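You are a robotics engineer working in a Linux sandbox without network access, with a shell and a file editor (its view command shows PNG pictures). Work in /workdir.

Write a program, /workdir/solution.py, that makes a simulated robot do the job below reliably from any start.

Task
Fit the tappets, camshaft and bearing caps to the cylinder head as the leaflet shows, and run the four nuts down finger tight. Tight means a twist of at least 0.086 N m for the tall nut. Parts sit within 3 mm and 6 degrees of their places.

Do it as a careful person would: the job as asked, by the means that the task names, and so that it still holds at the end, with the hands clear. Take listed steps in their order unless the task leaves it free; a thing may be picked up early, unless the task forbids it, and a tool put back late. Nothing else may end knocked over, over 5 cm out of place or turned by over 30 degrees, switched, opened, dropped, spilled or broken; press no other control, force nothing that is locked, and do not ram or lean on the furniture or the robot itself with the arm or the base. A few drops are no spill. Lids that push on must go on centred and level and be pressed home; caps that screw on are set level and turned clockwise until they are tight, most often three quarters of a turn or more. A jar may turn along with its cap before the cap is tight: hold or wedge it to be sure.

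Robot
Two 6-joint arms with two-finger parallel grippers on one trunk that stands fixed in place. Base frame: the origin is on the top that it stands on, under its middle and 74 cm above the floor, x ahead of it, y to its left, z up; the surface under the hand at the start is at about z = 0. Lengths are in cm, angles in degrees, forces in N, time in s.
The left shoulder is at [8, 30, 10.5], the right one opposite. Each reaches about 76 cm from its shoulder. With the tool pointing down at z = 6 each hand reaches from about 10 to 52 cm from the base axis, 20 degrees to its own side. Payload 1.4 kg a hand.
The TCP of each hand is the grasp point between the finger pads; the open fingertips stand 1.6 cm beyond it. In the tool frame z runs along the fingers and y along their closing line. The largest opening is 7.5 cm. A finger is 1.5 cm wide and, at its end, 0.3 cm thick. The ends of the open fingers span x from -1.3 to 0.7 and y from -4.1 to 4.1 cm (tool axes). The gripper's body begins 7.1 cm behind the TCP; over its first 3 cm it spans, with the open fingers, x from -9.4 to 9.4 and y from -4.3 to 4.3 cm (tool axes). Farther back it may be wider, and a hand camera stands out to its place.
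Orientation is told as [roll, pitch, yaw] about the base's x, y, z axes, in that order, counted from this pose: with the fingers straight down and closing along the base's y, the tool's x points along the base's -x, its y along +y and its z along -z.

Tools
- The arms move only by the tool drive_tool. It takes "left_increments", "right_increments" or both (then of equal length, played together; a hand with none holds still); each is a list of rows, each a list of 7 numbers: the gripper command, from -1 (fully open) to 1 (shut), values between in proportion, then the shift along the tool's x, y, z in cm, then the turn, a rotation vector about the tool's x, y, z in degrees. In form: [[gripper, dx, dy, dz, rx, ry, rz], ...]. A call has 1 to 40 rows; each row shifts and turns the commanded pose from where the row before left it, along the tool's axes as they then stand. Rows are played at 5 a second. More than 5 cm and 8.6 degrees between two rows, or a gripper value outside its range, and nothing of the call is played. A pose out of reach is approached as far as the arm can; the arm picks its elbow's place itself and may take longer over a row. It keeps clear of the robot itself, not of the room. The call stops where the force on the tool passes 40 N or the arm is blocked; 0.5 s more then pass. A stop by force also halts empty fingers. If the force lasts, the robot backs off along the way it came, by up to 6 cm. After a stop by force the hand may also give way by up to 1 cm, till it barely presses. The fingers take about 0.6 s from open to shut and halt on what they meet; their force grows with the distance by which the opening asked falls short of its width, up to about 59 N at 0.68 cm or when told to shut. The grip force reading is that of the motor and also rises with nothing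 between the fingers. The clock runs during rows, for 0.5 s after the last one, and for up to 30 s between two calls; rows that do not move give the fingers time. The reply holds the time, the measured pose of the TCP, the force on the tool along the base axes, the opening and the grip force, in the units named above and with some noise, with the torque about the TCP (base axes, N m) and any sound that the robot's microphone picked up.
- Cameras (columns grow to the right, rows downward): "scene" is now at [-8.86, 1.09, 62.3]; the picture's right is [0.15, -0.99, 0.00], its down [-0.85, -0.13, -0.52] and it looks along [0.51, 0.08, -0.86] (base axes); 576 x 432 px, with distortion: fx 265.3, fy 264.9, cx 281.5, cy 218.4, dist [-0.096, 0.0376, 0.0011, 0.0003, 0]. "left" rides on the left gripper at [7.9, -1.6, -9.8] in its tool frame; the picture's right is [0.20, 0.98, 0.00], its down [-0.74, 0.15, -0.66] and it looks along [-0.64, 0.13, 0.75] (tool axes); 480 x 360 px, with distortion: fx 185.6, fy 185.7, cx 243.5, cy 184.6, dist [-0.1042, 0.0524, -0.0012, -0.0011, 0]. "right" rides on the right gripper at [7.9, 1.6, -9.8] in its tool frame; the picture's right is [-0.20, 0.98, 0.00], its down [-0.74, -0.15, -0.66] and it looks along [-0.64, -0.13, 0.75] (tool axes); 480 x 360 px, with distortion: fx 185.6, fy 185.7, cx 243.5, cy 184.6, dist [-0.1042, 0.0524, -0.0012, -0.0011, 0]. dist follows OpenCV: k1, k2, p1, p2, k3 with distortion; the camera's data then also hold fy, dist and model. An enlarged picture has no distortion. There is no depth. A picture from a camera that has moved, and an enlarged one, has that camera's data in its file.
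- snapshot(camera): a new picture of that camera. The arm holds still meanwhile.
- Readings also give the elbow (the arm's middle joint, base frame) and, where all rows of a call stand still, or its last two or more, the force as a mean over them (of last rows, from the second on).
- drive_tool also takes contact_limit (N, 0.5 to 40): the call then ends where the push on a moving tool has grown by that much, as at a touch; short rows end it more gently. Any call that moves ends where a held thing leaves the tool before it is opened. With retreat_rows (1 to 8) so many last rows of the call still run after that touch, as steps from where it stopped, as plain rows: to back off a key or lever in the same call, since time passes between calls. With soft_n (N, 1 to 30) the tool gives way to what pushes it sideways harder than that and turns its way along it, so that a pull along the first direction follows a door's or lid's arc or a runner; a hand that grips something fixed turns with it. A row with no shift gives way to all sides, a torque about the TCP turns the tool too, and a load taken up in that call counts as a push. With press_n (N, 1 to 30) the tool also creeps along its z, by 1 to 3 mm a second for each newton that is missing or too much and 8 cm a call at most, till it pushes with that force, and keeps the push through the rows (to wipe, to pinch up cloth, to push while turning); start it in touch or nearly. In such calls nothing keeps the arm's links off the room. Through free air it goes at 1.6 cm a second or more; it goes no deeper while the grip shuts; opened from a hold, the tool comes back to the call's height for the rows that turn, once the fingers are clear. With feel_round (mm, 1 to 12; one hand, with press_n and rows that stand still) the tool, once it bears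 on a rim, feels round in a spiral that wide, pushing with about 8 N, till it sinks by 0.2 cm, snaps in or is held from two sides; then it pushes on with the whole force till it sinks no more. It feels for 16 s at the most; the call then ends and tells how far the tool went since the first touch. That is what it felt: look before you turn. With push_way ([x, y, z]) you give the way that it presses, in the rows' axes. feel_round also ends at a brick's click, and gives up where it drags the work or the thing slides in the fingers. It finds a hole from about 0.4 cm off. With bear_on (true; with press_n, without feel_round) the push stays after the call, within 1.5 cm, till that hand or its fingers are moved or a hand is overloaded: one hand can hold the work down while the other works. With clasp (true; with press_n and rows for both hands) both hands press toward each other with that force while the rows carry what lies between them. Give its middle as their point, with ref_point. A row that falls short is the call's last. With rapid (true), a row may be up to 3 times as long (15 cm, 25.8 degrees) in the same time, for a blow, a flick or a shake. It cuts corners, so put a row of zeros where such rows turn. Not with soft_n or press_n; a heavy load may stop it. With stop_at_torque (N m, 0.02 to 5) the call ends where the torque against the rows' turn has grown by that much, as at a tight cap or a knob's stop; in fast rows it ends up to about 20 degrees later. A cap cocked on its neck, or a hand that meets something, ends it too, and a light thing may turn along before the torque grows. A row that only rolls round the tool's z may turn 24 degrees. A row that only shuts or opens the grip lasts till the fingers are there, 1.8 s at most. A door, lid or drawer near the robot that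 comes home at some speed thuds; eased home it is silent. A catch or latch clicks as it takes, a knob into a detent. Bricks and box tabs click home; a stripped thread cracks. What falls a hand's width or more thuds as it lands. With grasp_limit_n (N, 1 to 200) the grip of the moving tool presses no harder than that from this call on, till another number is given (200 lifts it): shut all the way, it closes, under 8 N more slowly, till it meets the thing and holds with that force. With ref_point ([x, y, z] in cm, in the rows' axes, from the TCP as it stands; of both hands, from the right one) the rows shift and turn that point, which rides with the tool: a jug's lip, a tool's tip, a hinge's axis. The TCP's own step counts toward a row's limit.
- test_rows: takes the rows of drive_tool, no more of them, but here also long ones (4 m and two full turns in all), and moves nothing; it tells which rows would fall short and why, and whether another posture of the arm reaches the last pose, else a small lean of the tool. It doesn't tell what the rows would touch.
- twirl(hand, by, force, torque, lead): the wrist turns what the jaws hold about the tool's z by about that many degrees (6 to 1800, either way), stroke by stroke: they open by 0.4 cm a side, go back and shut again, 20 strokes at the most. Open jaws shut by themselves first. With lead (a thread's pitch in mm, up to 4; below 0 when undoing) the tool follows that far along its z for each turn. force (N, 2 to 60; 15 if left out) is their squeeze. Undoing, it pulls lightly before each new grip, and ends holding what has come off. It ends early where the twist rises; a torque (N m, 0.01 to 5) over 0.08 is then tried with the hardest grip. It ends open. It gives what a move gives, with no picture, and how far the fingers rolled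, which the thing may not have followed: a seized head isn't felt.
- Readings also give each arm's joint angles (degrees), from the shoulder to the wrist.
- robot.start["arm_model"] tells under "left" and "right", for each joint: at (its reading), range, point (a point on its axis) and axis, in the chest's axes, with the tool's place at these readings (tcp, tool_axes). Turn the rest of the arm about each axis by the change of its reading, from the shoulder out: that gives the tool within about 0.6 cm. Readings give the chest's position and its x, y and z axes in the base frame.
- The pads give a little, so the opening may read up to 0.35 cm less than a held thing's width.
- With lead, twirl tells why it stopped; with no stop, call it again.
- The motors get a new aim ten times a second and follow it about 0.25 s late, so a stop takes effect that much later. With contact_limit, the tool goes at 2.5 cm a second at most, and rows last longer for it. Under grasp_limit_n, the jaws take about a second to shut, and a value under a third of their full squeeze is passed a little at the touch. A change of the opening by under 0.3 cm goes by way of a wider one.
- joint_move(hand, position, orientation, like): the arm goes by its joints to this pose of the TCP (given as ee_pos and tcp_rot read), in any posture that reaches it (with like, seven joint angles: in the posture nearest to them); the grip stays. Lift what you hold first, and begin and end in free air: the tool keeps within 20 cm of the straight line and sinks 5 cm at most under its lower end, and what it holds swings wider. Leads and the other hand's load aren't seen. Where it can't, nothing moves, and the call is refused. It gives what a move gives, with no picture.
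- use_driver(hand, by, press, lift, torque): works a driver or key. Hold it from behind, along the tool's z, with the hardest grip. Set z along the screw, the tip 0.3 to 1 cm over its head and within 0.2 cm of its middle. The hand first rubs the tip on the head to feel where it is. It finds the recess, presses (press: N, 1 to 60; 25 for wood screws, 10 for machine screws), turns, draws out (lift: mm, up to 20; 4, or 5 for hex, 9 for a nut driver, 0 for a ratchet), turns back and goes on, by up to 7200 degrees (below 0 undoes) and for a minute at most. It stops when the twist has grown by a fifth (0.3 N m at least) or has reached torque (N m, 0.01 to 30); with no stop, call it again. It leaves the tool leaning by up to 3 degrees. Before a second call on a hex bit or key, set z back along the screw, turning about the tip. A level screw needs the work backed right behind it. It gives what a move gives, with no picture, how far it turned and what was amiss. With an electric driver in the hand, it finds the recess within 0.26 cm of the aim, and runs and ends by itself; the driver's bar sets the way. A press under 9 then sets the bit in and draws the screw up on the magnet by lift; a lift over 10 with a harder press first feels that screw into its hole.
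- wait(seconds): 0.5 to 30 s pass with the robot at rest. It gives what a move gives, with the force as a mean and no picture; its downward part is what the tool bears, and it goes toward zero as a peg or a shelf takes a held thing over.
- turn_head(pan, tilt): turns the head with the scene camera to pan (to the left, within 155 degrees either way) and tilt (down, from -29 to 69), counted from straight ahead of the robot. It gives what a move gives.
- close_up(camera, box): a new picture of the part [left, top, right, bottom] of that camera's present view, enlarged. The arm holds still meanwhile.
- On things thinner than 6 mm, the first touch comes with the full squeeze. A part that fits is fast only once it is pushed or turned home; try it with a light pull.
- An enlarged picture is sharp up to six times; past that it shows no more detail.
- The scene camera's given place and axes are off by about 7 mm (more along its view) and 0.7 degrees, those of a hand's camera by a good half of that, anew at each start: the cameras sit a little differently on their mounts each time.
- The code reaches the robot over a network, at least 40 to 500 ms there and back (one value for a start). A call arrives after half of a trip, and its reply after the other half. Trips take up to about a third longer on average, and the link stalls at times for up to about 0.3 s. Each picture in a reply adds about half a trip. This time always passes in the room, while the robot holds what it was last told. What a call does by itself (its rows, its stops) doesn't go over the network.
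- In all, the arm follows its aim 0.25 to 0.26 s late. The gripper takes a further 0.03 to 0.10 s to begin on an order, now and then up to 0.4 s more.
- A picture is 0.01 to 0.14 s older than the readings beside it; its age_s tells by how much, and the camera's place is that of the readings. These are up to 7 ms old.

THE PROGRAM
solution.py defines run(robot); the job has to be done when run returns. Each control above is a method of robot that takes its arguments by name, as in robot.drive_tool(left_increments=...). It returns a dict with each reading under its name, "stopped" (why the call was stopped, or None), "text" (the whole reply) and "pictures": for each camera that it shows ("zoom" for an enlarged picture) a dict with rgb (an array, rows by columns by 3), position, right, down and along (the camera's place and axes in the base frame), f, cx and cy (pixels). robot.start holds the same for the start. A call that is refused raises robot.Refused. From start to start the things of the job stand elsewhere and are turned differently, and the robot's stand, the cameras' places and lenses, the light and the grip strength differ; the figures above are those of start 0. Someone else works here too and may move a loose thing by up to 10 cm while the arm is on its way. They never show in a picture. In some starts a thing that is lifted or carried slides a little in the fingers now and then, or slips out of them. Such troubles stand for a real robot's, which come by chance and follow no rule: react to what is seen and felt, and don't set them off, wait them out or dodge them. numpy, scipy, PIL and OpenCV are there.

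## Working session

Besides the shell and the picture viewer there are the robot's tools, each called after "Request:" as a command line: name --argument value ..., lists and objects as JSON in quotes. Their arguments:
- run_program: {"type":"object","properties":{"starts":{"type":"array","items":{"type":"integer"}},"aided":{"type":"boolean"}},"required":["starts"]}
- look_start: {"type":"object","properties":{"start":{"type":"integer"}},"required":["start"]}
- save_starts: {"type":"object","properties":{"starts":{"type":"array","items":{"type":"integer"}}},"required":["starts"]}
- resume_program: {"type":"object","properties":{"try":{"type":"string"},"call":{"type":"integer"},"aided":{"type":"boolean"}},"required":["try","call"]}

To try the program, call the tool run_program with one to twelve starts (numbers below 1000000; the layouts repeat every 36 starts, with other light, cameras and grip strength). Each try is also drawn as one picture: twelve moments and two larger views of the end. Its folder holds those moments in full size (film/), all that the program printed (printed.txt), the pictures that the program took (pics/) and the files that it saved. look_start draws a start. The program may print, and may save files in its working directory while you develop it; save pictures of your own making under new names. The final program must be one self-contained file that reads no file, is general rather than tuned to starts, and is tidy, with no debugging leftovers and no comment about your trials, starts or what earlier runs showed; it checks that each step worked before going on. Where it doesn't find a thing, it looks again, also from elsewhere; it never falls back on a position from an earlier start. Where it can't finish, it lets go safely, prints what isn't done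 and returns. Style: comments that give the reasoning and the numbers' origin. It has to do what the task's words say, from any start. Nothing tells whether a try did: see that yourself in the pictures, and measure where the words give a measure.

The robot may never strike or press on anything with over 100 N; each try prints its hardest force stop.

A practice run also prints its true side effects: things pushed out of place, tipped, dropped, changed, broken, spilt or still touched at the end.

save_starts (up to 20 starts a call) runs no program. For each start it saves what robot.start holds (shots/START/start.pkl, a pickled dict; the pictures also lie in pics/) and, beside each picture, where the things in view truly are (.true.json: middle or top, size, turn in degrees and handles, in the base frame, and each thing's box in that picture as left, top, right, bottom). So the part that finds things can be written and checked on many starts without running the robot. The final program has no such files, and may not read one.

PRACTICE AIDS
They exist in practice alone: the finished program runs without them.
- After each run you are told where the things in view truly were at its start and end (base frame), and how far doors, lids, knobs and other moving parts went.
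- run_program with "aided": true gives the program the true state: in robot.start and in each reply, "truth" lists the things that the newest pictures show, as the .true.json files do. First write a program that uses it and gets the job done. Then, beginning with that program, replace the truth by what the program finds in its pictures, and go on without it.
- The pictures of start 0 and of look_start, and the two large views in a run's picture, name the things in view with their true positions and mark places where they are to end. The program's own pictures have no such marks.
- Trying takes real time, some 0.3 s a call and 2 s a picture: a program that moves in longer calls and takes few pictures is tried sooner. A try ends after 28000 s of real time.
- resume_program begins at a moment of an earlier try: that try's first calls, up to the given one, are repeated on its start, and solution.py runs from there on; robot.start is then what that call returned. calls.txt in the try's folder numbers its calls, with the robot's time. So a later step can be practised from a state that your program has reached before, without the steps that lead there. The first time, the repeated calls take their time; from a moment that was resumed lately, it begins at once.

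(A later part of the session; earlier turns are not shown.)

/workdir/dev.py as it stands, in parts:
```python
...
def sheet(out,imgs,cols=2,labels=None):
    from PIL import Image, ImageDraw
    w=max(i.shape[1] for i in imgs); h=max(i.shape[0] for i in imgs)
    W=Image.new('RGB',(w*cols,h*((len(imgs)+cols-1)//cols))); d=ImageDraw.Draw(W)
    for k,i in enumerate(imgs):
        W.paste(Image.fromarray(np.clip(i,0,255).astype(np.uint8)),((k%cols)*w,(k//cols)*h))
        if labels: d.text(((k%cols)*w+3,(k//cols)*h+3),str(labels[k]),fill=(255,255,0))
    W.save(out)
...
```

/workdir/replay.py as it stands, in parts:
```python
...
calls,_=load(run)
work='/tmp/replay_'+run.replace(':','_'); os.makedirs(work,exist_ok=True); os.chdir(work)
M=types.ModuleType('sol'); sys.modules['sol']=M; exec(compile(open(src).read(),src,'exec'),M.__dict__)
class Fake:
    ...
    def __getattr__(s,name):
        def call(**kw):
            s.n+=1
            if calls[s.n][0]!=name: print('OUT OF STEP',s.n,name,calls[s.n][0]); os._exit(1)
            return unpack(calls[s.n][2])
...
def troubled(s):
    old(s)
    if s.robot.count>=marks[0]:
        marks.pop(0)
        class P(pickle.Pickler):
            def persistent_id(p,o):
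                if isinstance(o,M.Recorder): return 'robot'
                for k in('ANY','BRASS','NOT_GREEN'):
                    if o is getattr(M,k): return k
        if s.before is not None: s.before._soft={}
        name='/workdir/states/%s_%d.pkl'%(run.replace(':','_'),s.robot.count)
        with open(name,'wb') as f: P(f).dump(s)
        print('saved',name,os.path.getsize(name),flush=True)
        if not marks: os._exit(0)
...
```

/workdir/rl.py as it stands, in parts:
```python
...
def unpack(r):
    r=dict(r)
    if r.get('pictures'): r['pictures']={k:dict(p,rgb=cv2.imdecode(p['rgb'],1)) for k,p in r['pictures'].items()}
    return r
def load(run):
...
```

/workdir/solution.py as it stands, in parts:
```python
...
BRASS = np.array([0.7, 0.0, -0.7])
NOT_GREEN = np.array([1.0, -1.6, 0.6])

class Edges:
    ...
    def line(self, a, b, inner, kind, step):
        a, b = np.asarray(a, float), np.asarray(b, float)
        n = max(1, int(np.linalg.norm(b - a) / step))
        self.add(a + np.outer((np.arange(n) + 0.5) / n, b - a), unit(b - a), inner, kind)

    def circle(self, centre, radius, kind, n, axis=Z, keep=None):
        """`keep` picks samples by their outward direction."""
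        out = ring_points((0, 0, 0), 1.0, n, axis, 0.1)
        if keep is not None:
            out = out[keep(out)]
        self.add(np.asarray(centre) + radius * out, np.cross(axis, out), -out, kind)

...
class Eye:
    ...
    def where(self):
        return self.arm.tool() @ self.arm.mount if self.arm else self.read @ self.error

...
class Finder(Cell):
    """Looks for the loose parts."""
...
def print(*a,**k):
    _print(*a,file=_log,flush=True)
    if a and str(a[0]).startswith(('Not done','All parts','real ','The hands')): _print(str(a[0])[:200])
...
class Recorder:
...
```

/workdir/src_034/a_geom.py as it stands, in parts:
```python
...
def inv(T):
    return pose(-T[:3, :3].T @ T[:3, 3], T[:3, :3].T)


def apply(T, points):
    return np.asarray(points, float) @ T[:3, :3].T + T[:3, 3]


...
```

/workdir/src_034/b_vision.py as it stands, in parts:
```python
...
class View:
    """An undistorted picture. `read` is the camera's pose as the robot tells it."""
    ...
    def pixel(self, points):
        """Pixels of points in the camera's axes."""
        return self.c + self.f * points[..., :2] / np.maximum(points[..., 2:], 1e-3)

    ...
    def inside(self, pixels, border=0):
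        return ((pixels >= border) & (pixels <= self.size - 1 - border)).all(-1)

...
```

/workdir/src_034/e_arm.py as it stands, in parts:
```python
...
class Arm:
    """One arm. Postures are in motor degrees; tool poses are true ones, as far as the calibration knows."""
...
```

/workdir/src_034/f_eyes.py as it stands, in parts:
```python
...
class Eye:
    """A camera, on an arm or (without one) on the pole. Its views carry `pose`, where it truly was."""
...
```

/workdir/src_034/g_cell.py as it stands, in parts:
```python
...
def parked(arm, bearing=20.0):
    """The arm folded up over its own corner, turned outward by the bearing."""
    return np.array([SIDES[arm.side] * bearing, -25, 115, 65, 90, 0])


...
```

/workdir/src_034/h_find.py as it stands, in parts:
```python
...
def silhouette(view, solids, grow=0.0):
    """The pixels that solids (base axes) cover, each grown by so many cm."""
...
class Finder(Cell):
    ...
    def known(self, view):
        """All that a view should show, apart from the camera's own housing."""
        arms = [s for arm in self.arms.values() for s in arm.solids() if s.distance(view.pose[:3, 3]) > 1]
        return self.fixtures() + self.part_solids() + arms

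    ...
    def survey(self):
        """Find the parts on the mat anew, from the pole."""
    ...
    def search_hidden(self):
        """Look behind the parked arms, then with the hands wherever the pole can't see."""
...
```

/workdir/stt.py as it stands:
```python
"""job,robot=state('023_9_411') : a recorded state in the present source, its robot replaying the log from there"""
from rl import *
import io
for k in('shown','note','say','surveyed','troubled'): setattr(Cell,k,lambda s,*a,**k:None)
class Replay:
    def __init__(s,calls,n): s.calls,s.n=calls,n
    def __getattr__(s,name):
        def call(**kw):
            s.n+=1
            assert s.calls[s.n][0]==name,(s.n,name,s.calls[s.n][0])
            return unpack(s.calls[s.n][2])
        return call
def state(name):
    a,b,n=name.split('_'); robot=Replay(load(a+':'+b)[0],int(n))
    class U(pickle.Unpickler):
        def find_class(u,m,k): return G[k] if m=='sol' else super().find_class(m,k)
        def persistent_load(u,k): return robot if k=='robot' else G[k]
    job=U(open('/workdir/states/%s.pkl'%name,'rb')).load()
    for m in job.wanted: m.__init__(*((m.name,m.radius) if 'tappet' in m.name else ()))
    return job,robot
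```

```bash
cd /workdir && sed -n '1,175p' runs/034_start119/dev.txt | grep -v "sees Head\|stage\|hover\|peck\|lifted\|seat err" | cut -c1-200
```

```text
     9 scene sees Leaflet  0.96 170 
     66 scene sees camshaft  0.29 419 
     68 scene sees camshaft  0.80 417 
     69 scene sees large tappet rank 0 merit 0.35 covered 0.44 0.38 123 
     69 scene sees small tappet rank 0 merit 0.34 covered 0.35 0.39 142 
     69 scene sees cap rank 0 merit 0.76 covered 1.00 0.79 186 
     69 scene sees nut rank 0 merit 0.18 covered 0.29 0.27 94 
     70 scene sees large tappet rank 0 merit 0.33 covered 0.41 0.37 126 
     70 scene sees small tappet rank 0 merit 0.33 covered 0.33 0.38 144 
     70 scene sees cap rank 0 merit 0.82 covered 1.00 0.85 186 
     70 scene sees nut rank 0 merit 0.13 covered 0.27 0.24 94 
     71 scene sees large tappet rank 0 merit 0.64 covered 1.00 0.68 125 
     71 scene sees small tappet rank 0 merit 0.38 covered 0.87 0.40 144 
     72 scene sees large tappet rank 0 merit 0.62 covered 1.00 0.66 124 
     72 scene sees small tappet rank 0 merit 0.37 covered 0.87 0.39 142 
     73 scene sees small tappet rank 0 merit 0.82 covered 1.00 0.88 110 
     74 scene sees nut rank 0 merit 0.88 covered 1.00 0.96 94 
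     75 scene sees nut rank 0 merit 0.83 covered 1.00 0.90 94 
     76 scene sees nut rank 0 merit 0.90 covered 1.00 0.97 94 
     77 scene sees nut rank 0 merit 0.84 covered 1.00 0.92 87 
89 t108 viewpoint left 534 ['small tappet'] 
97 t116 viewpoint right 413 ['small tappet'] 
104 t124 viewpoint left 273 ['small tappet'] 
111 t131 viewpoint left 262 ['small tappet'] 
     115 left sees small tappet rank 0 merit 0.38 covered 0.41 0.43 94 
     115 left sees small tappet rank 1 merit 0.10 covered 0.40 0.53 55 
     115 left sees small tappet rank 2 merit 0.19 covered 0.40 0.44 68 
     116 left sees small tappet rank 0 merit 0.32 covered 0.33 0.37 104 
     116 left sees small tappet rank 1 merit -0.10 covered 0.05 0.81 21 
     116 left sees small tappet rank 2 merit 0.02 covered 0.15 0.54 39 
     117 left sees small tappet rank 0 merit 0.13 covered 0.23 0.44 48 
     117 left sees small tappet rank 1 merit 0.31 covered 0.22 0.57 61 
     117 left sees small tappet rank 2 merit 0.05 covered 0.23 0.55 47 
     118 left sees small tappet rank 0 merit 0.36 covered 0.33 0.42 107 
     118 left sees small tappet rank 1 merit 0.32 covered 0.23 0.54 66 
     118 left sees small tappet rank 2 merit 0.02 covered 0.16 0.56 39 
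123 t148 viewpoint right 242 ['small tappet'] 
     125 right sees small tappet rank 0 merit 0.32 covered 0.43 0.35 142 
     125 right sees small tappet rank 1 merit 0.20 covered 0.48 0.43 68 
     125 right sees small tappet rank 2 merit 0.12 covered 0.44 0.31 106 
131 t159 viewpoint left 230 ['small tappet'] 
     134 left sees small tappet rank 0 merit 0.33 covered 0.46 0.36 135 
     134 left sees small tappet rank 1 merit 0.31 covered 0.54 0.43 127 
     134 left sees small tappet rank 2 merit 0.14 covered 0.46 0.33 106 
139 t172 viewpoint right 228 ['small tappet'] 
147 t183 viewpoint left 213 ['small tappet'] 
     149 left sees small tappet rank 0 merit 0.34 covered 0.45 0.37 134 
     149 left sees small tappet rank 1 merit 0.28 covered 0.49 0.40 142 
     149 left sees small tappet rank 2 merit 0.21 covered 0.41 0.36 99 
154 t192 viewpoint right 213 ['small tappet'] 
161 t200 viewpoint right 178 ['small tappet'] 
165 t205 survey: missing ['small tappet'] head [ 26.08   0.31] -0.10 cpu 35.93 
      camshaft [ 43.65  16.32   1.82] yaw -85 tilt 9 (array([ 0.05,  0.32, -0.18]), 95.0, 10)
      cap [ 26.01  21.59   0.83] yaw -77 tilt 0 (array([ 0.01, -0.01, -0.07]), 104.0, 0)
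      cap [ 41.60 -20.30   0.83] yaw 173 tilt 0 (array([-0.10,  0.00, -0.07]), -7.0, 0)
      large tappet [ 24.91 -33.30   1.30] yaw 90 tilt 0 (array([-0.09,  0.00, -0.00]), -160.0, 0)
      large tappet [ 35.03  28.98   1.28] yaw 90 tilt 0 (array([-0.07, -0.02, -0.02]), -26.0, 0)
      small tappet [ 36.25 -43.32   1.21] yaw 90 tilt 0 (array([-0.05, -0.02, -0.09]), 159.0, 0)
      nut [ 21.76  40.62   0.71] yaw 96 tilt 0 (array([ 0.06,  0.02,  0.01]), -24.0, 0)
      nut [  3.65  17.42   0.73] yaw 129 tilt 0 (array([ 0.05,  0.12,  0.03]), -171.0, 0)
      nut [15.96 -8.68  0.73] yaw 135 tilt 0 (array([-0.04,  0.02,  0.03]), 15.0, 0)
      nut [43.47 -9.23  0.69] yaw 71 tilt 0 (array([-0.13, -0.03, -0.01]), 70.0, 0)
168 t205 move large tappet left 4.27 [35.03 28.98 -0.02] the large tappet at 2.4 cm lean 0.00 [ -2.00  15.00 110.00  52.00  91.00   2.00] [-54.00  23.00  83.00  70.00  91.00  -5.00] 
     172 left sees large tappet  0.69 120 [-0.16  0.12 -0.22] [ 0.50  0.25 -0.04]
     174 left sees large tappet  0.81 120 [-0.04 -0.00 -0.04] [ 0.30 -0.19 -0.24]
   176 shut err [-0.09  0.05 -0.07] [ 0.24  0.25 -0.01] F [ 0.00  1.00  3.00] op 2.78 59.8
     178 left sees large tappet held 0.76 77 [ 0.06  0.04 -0.05] [ 0.33  0.15  0.01]
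     181 left sees large tappet held 0.77 77 [-0.02 -0.02  0.03] [-0.46  0.14 -0.00]
     194 left sees large tappet  0.66 110 [-0.01 -0.01 -0.05] [-0.13  0.10 -0.00]
194 t236    seat off [-0.00 -0.01 -0.06] [-0.13  0.10 -0.00] [('large b', [26.0, 2.7, 7.3], -86.0, 0)]
197 t242 move large tappet right 4.31 [ 24.91 -33.30  -0.00] the large tappet at -2.4 cm lean 8.00 [-11.00 -14.00 138.00  46.00  89.00   1.00] [55.00 17.00 91.00 62.00 88.00 -8.00] 
     201 right sees large tappet  0.81 120 [-0.18 -0.07 -0.05] [-0.28  0.16  0.00]
     203 right sees large tappet  0.85 121 [-0.01 -0.04 -0.00] [ 0.13  0.54 -0.29]
   205 shut err [-0.18 -0.01 -0.13] [ 0.15  0.71  0.14] F [-1.00  0.00  2.00] op 2.76 59.4
     207 right sees large tappet held 0.87 77 [ 0.12 -0.00 -0.10] [ 0.12 -0.63 -0.00]
     210 right sees large tappet held 0.84 73 [-0.03  0.00  0.02] [-0.06  0.25  0.00]
     223 right sees large tappet  0.76 76 [-0.07  0.00 -0.03] [-0.00  0.26  0.00]
223 t272    seat off [-0.02 -0.01 -0.10] [-0.00  0.26  0.00] [('large b', [26.0, -2.1, 7.3], -84.0, 0)]
225 t277 move small tappet right 4.36 [ 36.25 -43.32  -0.09] the small tappet at -9.6 cm lean 8.00 [-25.00  16.00 107.00  46.00  89.00   2.00] [ 47.00   4.00 106.00  59.00  89.00  -1.00] 
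     229 right sees small tappet  0.90 140 [-0.12 -0.19 -0.10] [-0.43  0.29 -0.12]
     231 right sees small tappet  0.84 142 [ 0.01 -0.02 -0.04] [-0.12  0.11 -0.06]
   233 shut err [-0.27  0.16 -0.36] [ 0.08  0.22 -0.19] F [-2.00  1.00  1.00] op 2.28 60.3
     235 right sees small tappet held 0.92 90 [-0.00  0.00 -0.02] [-0.01 -0.16  0.00]
     238 right sees small tappet held 0.87 91 [-0.01  0.00  0.00] [ 0.13  0.08 -0.00]
     247 right sees small tappet  0.77 142 [-0.01 -0.01 -0.03] [ 0.45  0.09 -0.01]
247 t300    seat off [-0.01 -0.01 -0.04] [ 0.45  0.09 -0.00] [('small b', [26.0, -9.3, 7.3], -126.0, 0)]
Setback: a small tappet is not to be found.
249 t304 TROUBLE at ['step', 'fit_next'] [('left', array([ 26.10,  37.03,  16.20])), ('right', array([ 26.05, -37.15,  16.23]))] 
     252 scene sees camshaft  0.27 417 
     254 scene sees camshaft  0.80 417 
     255 scene sees small tappet rank 0 merit 0.34 covered 0.35 0.39 142 
     255 scene sees cap rank 0 merit 0.76 covered 1.00 0.80 186 
     255 scene sees nut rank 0 merit 0.19 covered 0.29 0.28 94 
     255 scene sees small tappet rank 1 merit 0.46 covered 0.39 0.51 144 
     255 scene sees small tappet rank 2 merit 0.36 covered 0.32 0.44 108 
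     256 scene sees small tappet rank 0 merit 0.30 covered 0.33 0.34 144 
     256 scene sees cap rank 0 merit 0.82 covered 1.00 0.85 186 
     256 scene sees nut rank 0 merit 0.15 covered 0.27 0.26 94 
     256 scene sees small tappet rank 1 merit 0.52 covered 0.40 0.58 144 
     256 scene sees small tappet rank 2 merit 0.33 covered 0.36 0.38 108 
     257 scene sees nut rank 0 merit 0.88 covered 1.00 0.96 94 
     258 scene sees nut rank 0 merit 0.84 covered 1.00 0.91 94 
     259 scene sees nut rank 0 merit 0.90 covered 1.00 0.97 94 
     260 scene sees nut rank 0 merit 0.85 covered 1.00 0.92 87 
262 t306 patches 
274 t332 viewpoint left 528 ['small tappet'] 
282 t340 viewpoint right 382 ['small tappet'] 
289 t347 viewpoint left 235 ['small tappet'] 
     292 left sees small tappet rank 0 merit 0.18 covered 0.71 0.31 144 
     292 left sees small tappet rank 1 merit 0.09 covered 0.70 0.25 108 
     292 left sees small tappet rank 2 merit 0.15 covered 0.58 0.29 108 
297 t356 viewpoint left 221 ['small tappet'] 
     300 left sees small tappet rank 0 merit 0.12 covered 0.18 0.27 144 
     300 left sees small tappet rank 1 merit 0.08 covered 0.25 0.18 108 
     300 left sees small tappet rank 2 merit 0.10 covered 0.16 0.26 108 
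     301 left sees small tappet rank 0 merit 0.31 covered 0.57 0.33 142 
     301 left sees small tappet rank 1 merit 0.23 covered 0.57 0.38 97 
     301 left sees small tappet rank 2 merit 0.28 covered 0.51 0.32 106 
306 t368 viewpoint left 217 ['small tappet'] 
     308 left sees small tappet rank 0 merit 0.10 covered 0.12 0.24 144 
     308 left sees small tappet rank 1 merit 0.10 covered 0.11 0.27 108 
     308 left sees small tappet rank 2 merit 0.10 covered 0.15 0.25 108 
315 t378 viewpoint right 210 ['small tappet'] 
324 t388 viewpoint right 197 ['small tappet'] 
     327 right sees small tappet rank 0 merit 0.18 covered 0.78 0.29 128 
     327 right sees small tappet rank 1 merit 0.19 covered 0.73 0.35 95 
     327 right sees small tappet rank 2 merit 0.15 covered 0.71 0.31 92 
332 t398 viewpoint right 195 ['small tappet'] 
339 t407 viewpoint right 191 ['small tappet'] 
     341 right sees small tappet rank 0 merit 0.83 covered 1.00 0.87 144 
     341 right sees small tappet rank 1 merit 0.51 covered 1.00 0.55 106 
     341 right sees small tappet rank 2 merit 0.72 covered 1.00 0.77 108 
343 t412 survey: missing [] head [ 26.04   0.32] -0.12 cpu 66.22 
      camshaft [ 43.70  16.35   1.83] yaw -85 tilt 7 (array([ 0.10,  0.35, -0.17]), 95.0, 10)
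      cap [ 25.97  21.61   0.83] yaw -77 tilt 0 (array([-0.03,  0.01, -0.07]), 104.0, 0)
      cap [ 41.55 -20.29   0.83] yaw 173 tilt 0 (array([-0.15,  0.01, -0.07]), -7.0, 0)
```

```bash
cd /workdir && cat src/l_seek.py; cat src/f_eyes.py
```

```text
# ---------------------------------------------------------------- parts that have fallen onto something

# Along the camshaft, bright steel and black shaft take turns at these places.
STRIPES = np.array([-9.6, -8.1, -6, -3.9, -2.4, 0, 2.4, 3.7, 6, 8.3, 9.6, 11.4])


class Seeker(Fitter):
    """Finds a lost part that does not lie level on the bare mat: by what has changed, and then from two sides."""

    def __init__(self, robot):
        super().__init__(robot)
        self.before = None  # head and rest from the pole, when no part was astray
        self.fitted_before = []

    def head_view(self, margin=1.0):
        return self.eyes["scene"].zoom(corners_of(moved(self.head_model.bulk + rest_solids(), self.head)), margin)

    def remember_head(self):
        if self.before is None or not (self.setbacks or self.missing()):
            self.before, self.fitted_before = self.head_view(), [part for part in self.parts if part.place]

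    def supports(self):
        return self.fixtures() + self.part_solids()

    def changes(self):
        """The patches on and round the head that look different now, and that no known part explains."""
        view, before = self.head_view(), self.before
        pixels = before.pixel(view.ray(grid_of(view)) @ view.read[:3, :3].T @ before.read[:3, :3])
        ratio = np.log((view.soft(1.0) + 20) / (before.colours(pixels, 1.0) + 20))
        changed = (np.abs(ratio - np.median(ratio, (0, 1))).max(-1) > 0.12) & before.inside(pixels)
        green = greenness(view)
        changed &= green < np.percentile(green, 95) - 0.15  # neither the mat that a part has bared, nor shadows on it
        explained = [s for part in self.parts if part not in self.fitted_before for s in part.solids()]
        changed &= ~silhouette(view, explained, 0.3)
        changed = cv2.morphologyEx(changed.astype(np.uint8), cv2.MORPH_CLOSE, np.ones((9, 9)))
        return patches_of(view, cv2.morphologyEx(changed, cv2.MORPH_OPEN, np.ones((3, 3))), self.supports())

    def shaken(self, model, T, view):
        """Guesses near T: its corners are turned by about 5 mm, and its distance is changed by about 1 cm."""
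        corners, middle = corners_of(model.solids) - model.middle, apply(T, model.middle)
        levers = np.array([np.linalg.norm(np.cross(axis, corners), axis=1).max() for axis in (X, Y, Z)])
        middles = middle + np.outer(self.rng.normal(0, 1, 30), unit(middle - view.pose[:3, 3]))
        return [pose(at, T[:3, :3] @ turn(self.rng.normal(0, 0.55 / levers))) @ pose(-model.middle) for at in middles]

    def candidates(self, model, rounds, reach, patch=None, view=None):
        """The best merit that rounds of guesses reach in a view (else the pole's), that view, and the likely poses."""
        view = view or self.eyes["scene"].zoom(apply(rounds[0][0], corners_of(model.solids)), reach + 1.5)

        def rated(guesses, reach):
            fit = self.fit_part(view, plain(model), guesses, reach, self.screens(view),
                                lambda T: prior_at(T, (1 + reach, 1 + reach, 2.5), 15, model.middle), 5)
            overlap = 1.0
            if patch:
                shape = silhouette(patch.view, moved(model.solids, view.pose @ fit.T))
                overlap = (shape & patch.mask).sum() / max(min(shape.sum(), patch.mask.sum()), 1)
            self.shown(view, plain(model), fit, self.screens(view), f"fallen rank merit {fit.proof * min(1.0, overlap / 0.6):.2f} overlap {overlap:.2f}")  # dev
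            return fit.proof * min(1.0, overlap / 0.6), view.pose @ fit.T

        found = best_first(rated(guesses, reach) for guesses in rounds)
        for rank in (0, 1, 2, 0, 1, 2, 0, 0, 0, 0) if patch else ():  # a fair match may have a good one close by
            if found[0][0] < 0.8 and found[rank][0] > 0.3:
                found[rank] = best_first([found[rank], rated(self.shaken(model, found[rank][1], view), 1.2)])[0]
                found = best_first(found)
        return found[0][0], view, [T for merit, T in found if merit > max(0.45, 0.8 * found[0][0])]

    def candidates_in(self, patch, model):
        """A small part: first as it would lie on something level, then at random; a long one lies along the patch."""
        yaw = patch.yaw_for(model)
        rounds = [[T[:3, :3] for T in self.lies_at(model, rank, (0, 0, 0), yaw)] for rank in range(len(model.lies))]
        for _ in range(4):
            if yaw is None:
                rounds.append(Rotation.random(60, self.rng).as_matrix())
            else:
                way = self.rng.normal(yaw, 6, 30) + self.rng.choice([0, 180], 30)
                slope, roll = self.rng.normal(0, 18, 30), self.rng.uniform(0, 360, 30)
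                rounds.append(spin(2, way) @ spin(1, slope) @ spin(0, roll))
        rounds = [[pose(patch.middle, R) @ pose(-model.middle) for R in turns] for turns in rounds]
        return self.candidates(model, rounds, 1 + min(abs(model.length - patch.length), 12) / 2, patch)

    def resting_camshafts(self):
        """The camshaft's origins and directions (head's axes) all round the head, each as low as its weight gets."""
        step, model = REST[0, 3] / 20, self.camshaft  # so the grid has a line in the saddles and one in the rest
        grid = np.stack(np.meshgrid(*[np.arange(-70, 71) * step] * 2, indexing="ij"), -1)
        ground = np.zeros(grid.shape[:2])
        for solid in moved(self.supports(), inv(self.head)):
            if solid.corners[:, 2].max() < STUD_TOP + 1:
                under = solid.distance(np.dstack([grid, ground * 0 + solid.middle[2]])) < 0
                ground[under] = np.maximum(ground[under], solid.corners[:, 2].max())
        ball = model.journal ** 2 - (grid[69:72, 69:72] ** 2).sum(-1)
        ground = grey_dilation(ground, structure=np.sqrt(ball)).astype(np.float32)
        spots = grid[45:108, 36:105].reshape(-1, 2)  # from 16 cm before the head to 24 behind, and 22 to either side
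        along, slopes, found = np.linspace(model.tail, 13, 25), np.arange(-10, 11) / 20, []
        for way in yaws(3)[:, :2, 1]:
            i, j = np.rint((spots[:, None] + np.outer(along, way)) / step + 70).astype(int).transpose(2, 0, 1)
            least = ground[i, j] + (model.sprocket - model.journal) * (along == 13)
            heights = np.array([(least - slope * (along - model.weight_at[1])).max(1) for slope in slopes])
            slope = slopes[heights.argmin(0)]
            found.append(np.c_[spots, heights.min(0) - slope * model.weight_at[1], unit(np.c_[spots * 0 + way, slope])])
        return np.hsplit(np.concatenate(found), 2)

    def striped_candidates(self, view):
        """The camshaft: from the resting poses in which its black and bright stretches show best."""
        origins, ways = self.resting_camshafts()
        T = inv(view.pose) @ self.head
        pixels = view.pixel(apply(T, origins + Z / 2)[:, None] + (ways @ T[:3, :3].T)[:, None] * STRIPES[:, None])
        u, v = np.clip(np.rint(pixels).astype(int), 0, view.size - 1).transpose(2, 0, 1)
        green, light = greenness(view), np.log(view.soft(0.8).mean(-1) + 12)
        bare = green > np.percentile(green, 90) - 0.15
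        contrast = np.diff(light[v, u]) * (-1) ** np.arange(1, len(STRIPES))
        merit = np.clip(contrast, -0.3, 0.7).sum(1) - 0.7 * bare[v, u].sum(1)
        guesses = []
        for _ in range(36):
            best = merit.argmax()
            across = unit(np.cross(ways[best], Z))
            guesses.append(self.head @ pose(origins[best], np.c_[across, ways[best], np.cross(across, ways[best])]))
            merit[(np.linalg.norm(origins - origins[best], axis=1) < 1.2) & (ways @ ways[best] > 0.99)] = -np.inf
        return self.candidates(self.camshaft, np.split(np.array(guesses), 12), 0.7, view=view)

    def view_from_above(self):
        """A list with a hand's view of head and rest, if a hand can get over whatever may stick up from them."""
        points = apply(self.head, [(x, y, 8) for x in (-5, 1, 7, 13) for y in (-11, -4, 4, 11)])
        self.unknown = ANY_PART + moved([box((-12, 20), (-18, 18), (0, 16))], self.head)
        arm = self.go_and_see(points, [], lambda rays: -unit(rays)[:, 2], (11, 22))
        views = [self.eyes[arm.side].zoom(points, 4.0)] if arm else []
        if arm:
            self.park(arm)
        return views

    def confirm(self, model, far, candidates):
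        """The pole's view tells distance poorly. A hand looks across its line of sight, wherever on that the part
        would be borne by something, and what it finds has to hold in both views. Gives that arm and the part."""
        ray = unit(apply(candidates[0], model.middle) - far.pose[:3, 3])
        shifts = np.outer(np.linspace(-1, 1, 13), np.clip(25 / model.length, 1.5, 6) * ray)
        balls, rounds = balls_of(model, 0.8)[:, :3], []
        for T in candidates:
            gaps = clearance(apply(T, balls) + shifts[:, None], 0.0, self.supports())
            borne = shifts[(gaps > -1.5) & (gaps < 0.7)]  # a bore is 1.3 cm deep
            rounds += [[pose(shift) @ T for shift in borne]] if len(borne) else []
        guesses = sum(rounds, [])
        along = np.linspace(-6, 6, 5)[:, None] * Y * (model is self.camshaft)

        def crosswise(rays):
            return np.linalg.norm(np.cross(rays, ray), axis=1) / (rays ** 2).sum(1)

        def prior(T):
            return prior_at(inv(far.pose) @ view.pose @ T, (0.3, 0.3, 1.5), 8, model.middle)

        for _ in range(2 if guesses else 0):
            points = np.concatenate([apply(T, model.middle + along) for T in guesses])
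            self.unknown = ANY_PART + [s for T in guesses for s in moved(model.solids, T)]
            arm = self.go_and_see(points, self.bodies(), crosswise, (4, 16))
            if arm is None:
                break
            head = self.head_near(arm, inv(self.head) @ guesses[0])
            view = self.eyes[arm.side].zoom(points, min(model.length / 2, 4) + 1, 0.6)
            view.pose = self.head @ inv(head) @ view.pose
            found = []
            for some in rounds:
                fit = self.fit_part(view, plain(model), some, 0.8, self.screens(view), prior, 6)
                again = self.fit_part(far, plain(model), [view.pose @ fit.T], 0.4, self.screens(far), prior_of(0.3, 2))
                found.append((min(fit.merit, again.merit + 0.1), view.pose @ fit.T))
                self.shown(view, plain(model), fit, self.screens(view), "confirm %.2f" % again.merit, candidates[0])  # dev
            merit, T = best_first(found)[0]
            if merit > (0.7 if model is self.camshaft else 0.58):  # its many edges find more matches by chance
                if model is self.nut and T[2, 2] < 0:  # a nut is the same either way up
                    T = T @ pose(model.height * Z, about(Y, 180))
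                sunk = min(apply(T, corners_of(model.solids))[:, 2].min(), 0)  # it can't reach into the mat
                self.parts.append(Part(model, up(T, -sunk), askew=True))
                self.note("confirmed", self.parts[-1].middle, angle_between(T[:3, 2], Z), truth=self.parts[-1])  # dev
                return arm, self.parts[-1]
            self.park(arm)
        return None, None

    def search_fallen(self, model, places):
        """A part may also have fallen into one of the open places, and is then left there if it sits right."""
        if model is self.camshaft:
            found = [self.striped_candidates(self.head_view(9.0))]
            if found[0][0] < 0.65:  # end on, it shows the pole no stripes
                found += [self.striped_candidates(view) for view in self.view_from_above()]
        else:
            patches = self.changes()[:3] + self.patches(self.eyes["scene"].snapshot())[:3]
            self.note("patches", *[(patch.middle, round(patch.area, 1), round(patch.length, 1)) for patch in patches])  # dev
            found = [self.candidates_in(patch, model) for patch in patches]
        found += [self.candidates(model, [[part.pose]], 0.5) for part in self.doubted if part.model is model]
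        for _, view, candidates in best_first(found)[:3]:
            arm, part = self.confirm(model, view, candidates) if candidates else (None, None)
            self.unknown = ANY_PART
            if part:
                for place in places:
                    off = np.linalg.norm(apply(self.head @ place.seat, model.middle) - part.middle)
                    if place.model is model and off < 0.5:
                        self.check_seat(arm, part, place)
                self.park(arm)
                return


# ---------------------------------------------------------------- cameras and calibration

class Eye:
    """A camera, on an arm or (without one) on the pole. Its views carry `pose`, where it truly was."""

    def __init__(self, robot, name, arm=None):
        self.robot, self.name, self.arm = robot, name, arm
        picture = robot.start["pictures"][name]
        self.size = np.array(picture["rgb"].shape[1::-1], float)
        self.f, self.c = picture["f"], np.array([picture["cx"], picture["cy"]])
        self.bulge = picture["dist"][:2]
        self.error = np.eye(4)  # the pole camera's true place in its told axes
        self.read = View(picture).read

    def where(self):
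        return self.arm.tool() @ self.arm.mount if self.arm else self.read @ self.error

    def develop(self, picture):
        view = View(picture)
        self.read, view.eye = view.read, self
        if self.arm:
            self.arm.note_pose(view.read @ inv(self.arm.told_mount))
            view.q = self.arm.q + self.arm.play
            view.fingers = moved(Fingers(self.arm.opening).screens, inv(self.arm.mount))
        else:
            view.fingers = []
        view.pose = self.where()
        return view

    def snapshot(self):
        return self.develop(self.robot.snapshot(camera=self.name)["pictures"][self.name])

    def pixels(self, points, camera=None):
        """Where points show in the plain picture, and which of them lie in it."""
        q = apply(inv(self.where() if camera is None else camera), points)
        xy = q[..., :2] / np.maximum(q[..., 2:], 1e-3)
        r2 = np.minimum((xy ** 2).sum(-1, keepdims=True), 1.5)
        pixels = self.c + self.f * xy * (1 + self.bulge[0] * r2 + self.bulge[1] * r2 ** 2)
        return pixels, (q[..., 2] > 2) & ((pixels > 0) & (pixels < self.size)).all(-1)

    def zoom(self, points, margin=0.0, widest=1.0):
        """A close-up of the points with `margin` cm round them, at most that share of the picture wide."""
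        points = np.atleast_2d(points)
        pixels, shown = self.pixels(points)
        if not shown.any():
            raise Trouble(f"the {self.name} camera does not face what it should look at")
        low, high = pixels[shown].min(0), pixels[shown].max(0)
        pad = 2 * margin * self.f / np.linalg.norm(points[shown].mean(0) - self.where()[:3, 3])
        size = self.size * np.clip(((high - low + pad) / self.size).max(), 1 / 6, widest)
        corner = np.clip((low + high - size) / 2, 0, self.size - size)
        frame = [int(round(v)) for v in (*corner, *(corner + size))]
        return self.develop(self.robot.close_up(camera=self.name, box=frame)["pictures"]["zoom"])


def loosened(info, T, shift, degrees):
    """What is known of a model at T in a camera's axes, if that camera is itself unsure by so much."""
    A = adjoint(inv(T))
    return np.linalg.inv(np.linalg.inv(info + 1e-3 * np.eye(6)) + A @ np.linalg.inv(prior_of(shift, degrees)) @ A.T)


class Calibration:
    """Joint errors, camera mounts and the head's place, solved together from all sightings so far."""

    # How far each unknown may be off at first: joint offsets (degrees; the wrist has the large ones), their give
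    # (degrees for a cm of the hand's lever), the arm's place (cm), and a camera's place (cm) and turn (degrees).
    ARM = np.r_[0.5, 0.4, 0.5, 2.5, 2.5, 3.0, 0.004, 0.004, 0.008, 0.015, [0.2] * 3, [0.35] * 6]
    GIVE = np.array([0.013, 0.013, 0.013, 0.045])
    POLE = np.r_[0.6, 0.6, 1.0, [0.6] * 3]

    def __init__(self, eyes, head):
        self.eyes, self.first_head, self.head = eyes, head, head
        self.spans = {"left": slice(0, 19), "right": slice(19, 38), "scene": slice(38, 44)}
        self.scale = np.r_[self.ARM, self.ARM, self.POLE, 3.0, 3.0, 5.0]
        self.x = np.zeros(len(self.scale))
        self.sightings = {name: [] for name in eyes}

    def add(self, view, fit, of_head=True):
        """A fit of the head or, in a hand's camera, of that hand's fingers."""
        slack = (0.02, 0.05) if not of_head else (0.05, 0.17) if view.eye.arm else (0.1, 0.1)
        weight = np.linalg.cholesky(loosened(fit.info, fit.T, *slack)).T
        self.sightings[view.eye.name].append((view.q if view.eye.arm else view.read, inv(fit.T), weight, of_head))

    def unpack(self, x, name):
        """A camera's joint errors and mount, and the head's pose."""
        values = x * self.scale
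        own, arm = values[self.spans[name]], self.eyes[name].arm
        mount = nudge(arm.told_mount if arm else np.eye(4), np.r_[own[-6:-3], np.radians(own[-3:])])
        if arm:  # the readings are right where the arm first stood, whatever the offsets are
            own[6:10] += self.GIVE
            own[10:13] += (arm.chain.tool(arm.first_q) - arm.chain.tool(arm.first_q + own[:6]))[:3, 3]
        return own[:-6], mount, self.first_head @ flat_pose(values[-3], values[-2], 0, values[-1])

    def misses(self, x, name):
        errors, mount, head = self.unpack(x, name)
        arm = self.eyes[name].arm
        at, seen, weight, of_head = (np.array(column) for column in zip(*self.sightings[name]))
        carrier = arm.tool(at, errors) if arm else at
        D = seen @ np.where(of_head[:, None, None], np.linalg.inv(carrier @ mount) @ head, inv(mount))
        return np.einsum("nij,nj->ni", weight, np.c_[D[:, :3, 3], turn_of(D[:, :3, :3])])

    def solve(self):
        n = len(self.x)
        for _ in range(5):
            A, b = np.eye(n), -self.x
            for name in (name for name in self.eyes if self.sightings[name]):
                miss = self.misses(self.x, name)
                trust = 1 / (1 + (miss ** 2).sum(1) / 30)  # a sighting that disagrees with the rest counts less
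                J = np.zeros(miss.shape + (n,))
                for i in np.r_[self.spans[name], n - 3:n]:
                    J[..., i] = (self.misses(self.x + 1e-4 * np.eye(n)[i], name) - miss) / 1e-4
                A += np.einsum("s,sij,sik->jk", trust, J, J)
                b = b - np.einsum("s,sij,si->j", trust, J, miss)
            self.x = self.x + np.linalg.solve(A, b)
        for name, eye in self.eyes.items():
            errors, mount, self.head = self.unpack(self.x, name)
            if eye.arm:
                eye.arm.errors, eye.arm.mount = errors, mount
            else:
                eye.error = mount
```

```bash
cd /workdir && cat > t70.py <<'E'
import sys,os,types,pickle,cv2,numpy as np
from rl import load,unpack
run=sys.argv[1]; last=int(sys.argv[2])
calls,_=load(run)
src='/workdir/runs/%s_start%s/solution.py'%tuple(run.split(':'))
work='/tmp/replay_'+run.replace(':','_'); os.makedirs(work,exist_ok=True); os.chdir(work)
M=types.ModuleType('sol'); sys.modules['sol']=M; exec(compile(open(src).read(),src,'exec'),M.__dict__)
class Fake:
    class Refused(Exception): pass
    def __init__(s): s.n=0; s.start=unpack(calls[0][2])
    def __getattr__(s,name):
        def call(**kw):
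            s.n+=1
            if calls[s.n][0]!=name: print('OUT OF STEP',s.n,name,calls[s.n][0]); os._exit(1)
            return unpack(calls[s.n][2])
        return call
M.Recorder.put=lambda s,x:None
out=[]
def save(s):
    class P(pickle.Pickler):
        def persistent_id(p,o):
            if isinstance(o,M.Recorder): return 'robot'
            for k in('ANY','BRASS','NOT_GREEN'):
                if o is getattr(M,k): return k
    if s.before is not None: s.before._soft={}
    name='/workdir/states/%s_%d.pkl'%(run.replace(':','_'),s.robot.count)
    with open(name,'wb') as f: P(f).dump(s)
    print('saved',name,flush=True)
old=M.Finder.scan
def scan(s,eye):
    n=s.robot.count; before=s.unseen.copy()
    old(s,eye)
    out.append((n+1,eye.name,eye.where(),before,s.unseen.copy()))
    pickle.dump(out,open('/tmp/scans.pkl','wb'))
    if len(out)==2: save(s)
    if s.robot.count>=last: os._exit(0)
M.Finder.scan=scan
M.run(Fake())
E
python3 t70.py 034:119 341; cat > t71.py <<'E'
from rl import *
out=pickle.load(open('/tmp/scans.pkl','rb'))
imgs=[];labels=[]
for n,name,T,a,b in out:
    im=np.full((200,300,3),40,np.uint8)
    px=lambda p:(int(150-2*p[1]),int(160-2*p[0]))
    for p in a: cv2.circle(im,px(p),1,(0,200,0),-1)
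    for p in b: cv2.circle(im,px(p),1,(255,255,255),-1)
    cv2.circle(im,px((15.1,32.9)),4,(255,0,0),1); cv2.circle(im,px(T[:3,3]),4,(0,200,255),-1); cv2.line(im,px(T[:3,3]),px(T[:3,3]+15*T[:3,2]),(0,200,255),1)
    imgs.append(im); labels.append('%d %s z%.0f'%(n,name,T[2,3]))
sheet('v/a.png',imgs,5,labels)
E
python3 t71.py
```

```text
saved /workdir/states/034_119_82.pkl
```

View /workdir/v/a.png

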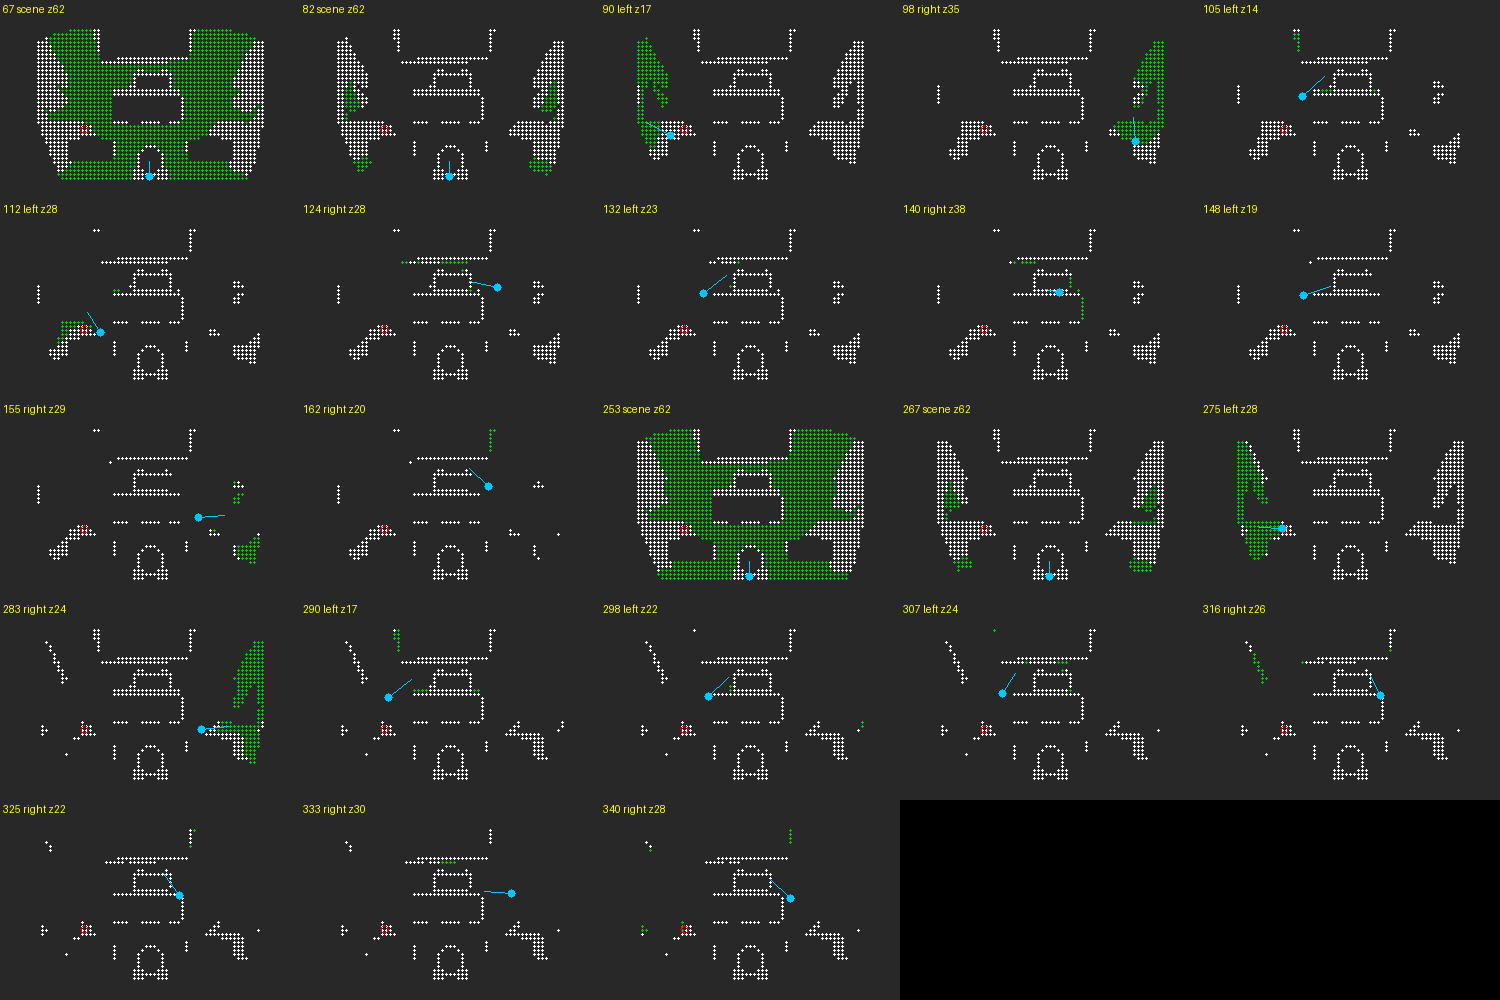

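```bash
cd /workdir && cat > t72.py <<'E'
"""geometric simulation of search_hidden: t72.py STATE seed0 seeds"""
from stt import *
import copy
cv2.setNumThreads(1)
calls=load('034:119')[0]; start=unpack(calls[0][2])
res=[]
for seed in range(int(sys.argv[2]),int(sys.argv[2])+int(sys.argv[3])):
    job,robot=state(sys.argv[1]); job.rng=np.random.default_rng(seed)
    Arm.barred=lambda *a:None
    def travel(s,goal,*a,**k): s.q=np.array(goal,float)
    Arm.travel=travel
    for a in job.arms.values(): a.adrift=False; a.q=parked(a).astype(float)
    def snapshot(s):
        v=View(start['pictures'][s.name]); v.eye=s; v.pose=s.where(); return v
    Eye.snapshot=snapshot
    job.aim_scene=lambda *a:None
    job.patches=lambda v:[]
    job.check_camshaft=lambda *a:None
    keep=list(job.parts)
    probes=np.array([(15.1,32.9,1),(15.1,-32.9,1),(15.5,30,1),(14,37,1),(6,44,1),(6,-44,1),(25,55,1),(0,42,1),(34.3,0.3,1),(44.5,0,1),(-8,6,1)])
    first=np.full(len(probes),99); n=[0]
    old=Finder.scan
    def scan(eye):
        v=eye.snapshot(); hid=silhouette(v,job.known(v),1.3); q=apply(inv(v.pose),probes); px=v.pixel(q)
        u,w=np.clip(np.rint(px).astype(int),0,v.size-1).T
        ok=~hid[w,u]&(q[:,2]>2)&v.inside(px,10)
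        first[ok]=np.minimum(first[ok],n[0]-1); n[0]+=1
        job.parts=keep; old(job,eye)
    job.scan=scan
    t=time.time(); job.survey(); job.search_hidden()
    print(seed,first,'%.0fs'%(time.time()-t),flush=True)
E
(python3 t72.py 034_119_82 0 4 > /tmp/a.txt 2>&1 & python3 t72.py 034_119_82 4 4; wait; cat /tmp/a.txt); grep -n "def in_sight" -A14 src/*.py; grep -n "unseen" src/*.py devtail.py
```

```text
4 [ 1 99  1 99 99 99  1  0  4 -1 99] 8s
5 [ 2  1 99 99 99 99  2  0  3 -1 99] 8s
6 [ 9  2  9  9  9  2  1  0  4 -1 99] 8s
7 [99 99 10  2  2  1  2  0  4 -1 99] 7s
0 [99 99  4  4 99  2  4  0  7 -1 99] 8s
1 [ 9 99  9  2 99  1  8  0  3 -1 99] 8s
2 [ 6 99  6 99 99  2  4  0  5 -1 99] 8s
3 [ 3 99  3  3 99 99  3  0  7 -1 99] 7s
src/a_geom.py:165:def in_sight(eye, points, solids, grow=0.0):
src/a_geom.py-166-    seen = np.ones(len(points), bool)
src/a_geom.py-167-    for solid in solids:
src/a_geom.py-168-        seen[seen] = ~solid.hides(eye, points[seen], grow)
src/a_geom.py-169-    return seen
src/h_find.py:94:        self.unseen = None
src/h_find.py:219:        q = apply(inv(view.pose), self.unseen)
src/h_find.py:221:        self.unseen = self.unseen[hidden[v, u] | (q[:, 2] < 2) | ~view.inside(view.pixel(q), 10)]
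src/h_find.py:266:        self.unseen = cells[clearance(cells[:, None], 0.0, self.fixtures(), -9) > 0.7]
src/h_find.py:282:            if not self.missing() or not len(self.unseen):
src/h_find.py:285:            arm = self.go_and_see(self.unseen, screens, lambda rays: np.linalg.norm(rays, axis=1) < 50)
src/h_find.py:286:            self.note("viewpoint", arm and arm.side, len(self.unseen), [m.name for m in self.missing()])  # dev
```

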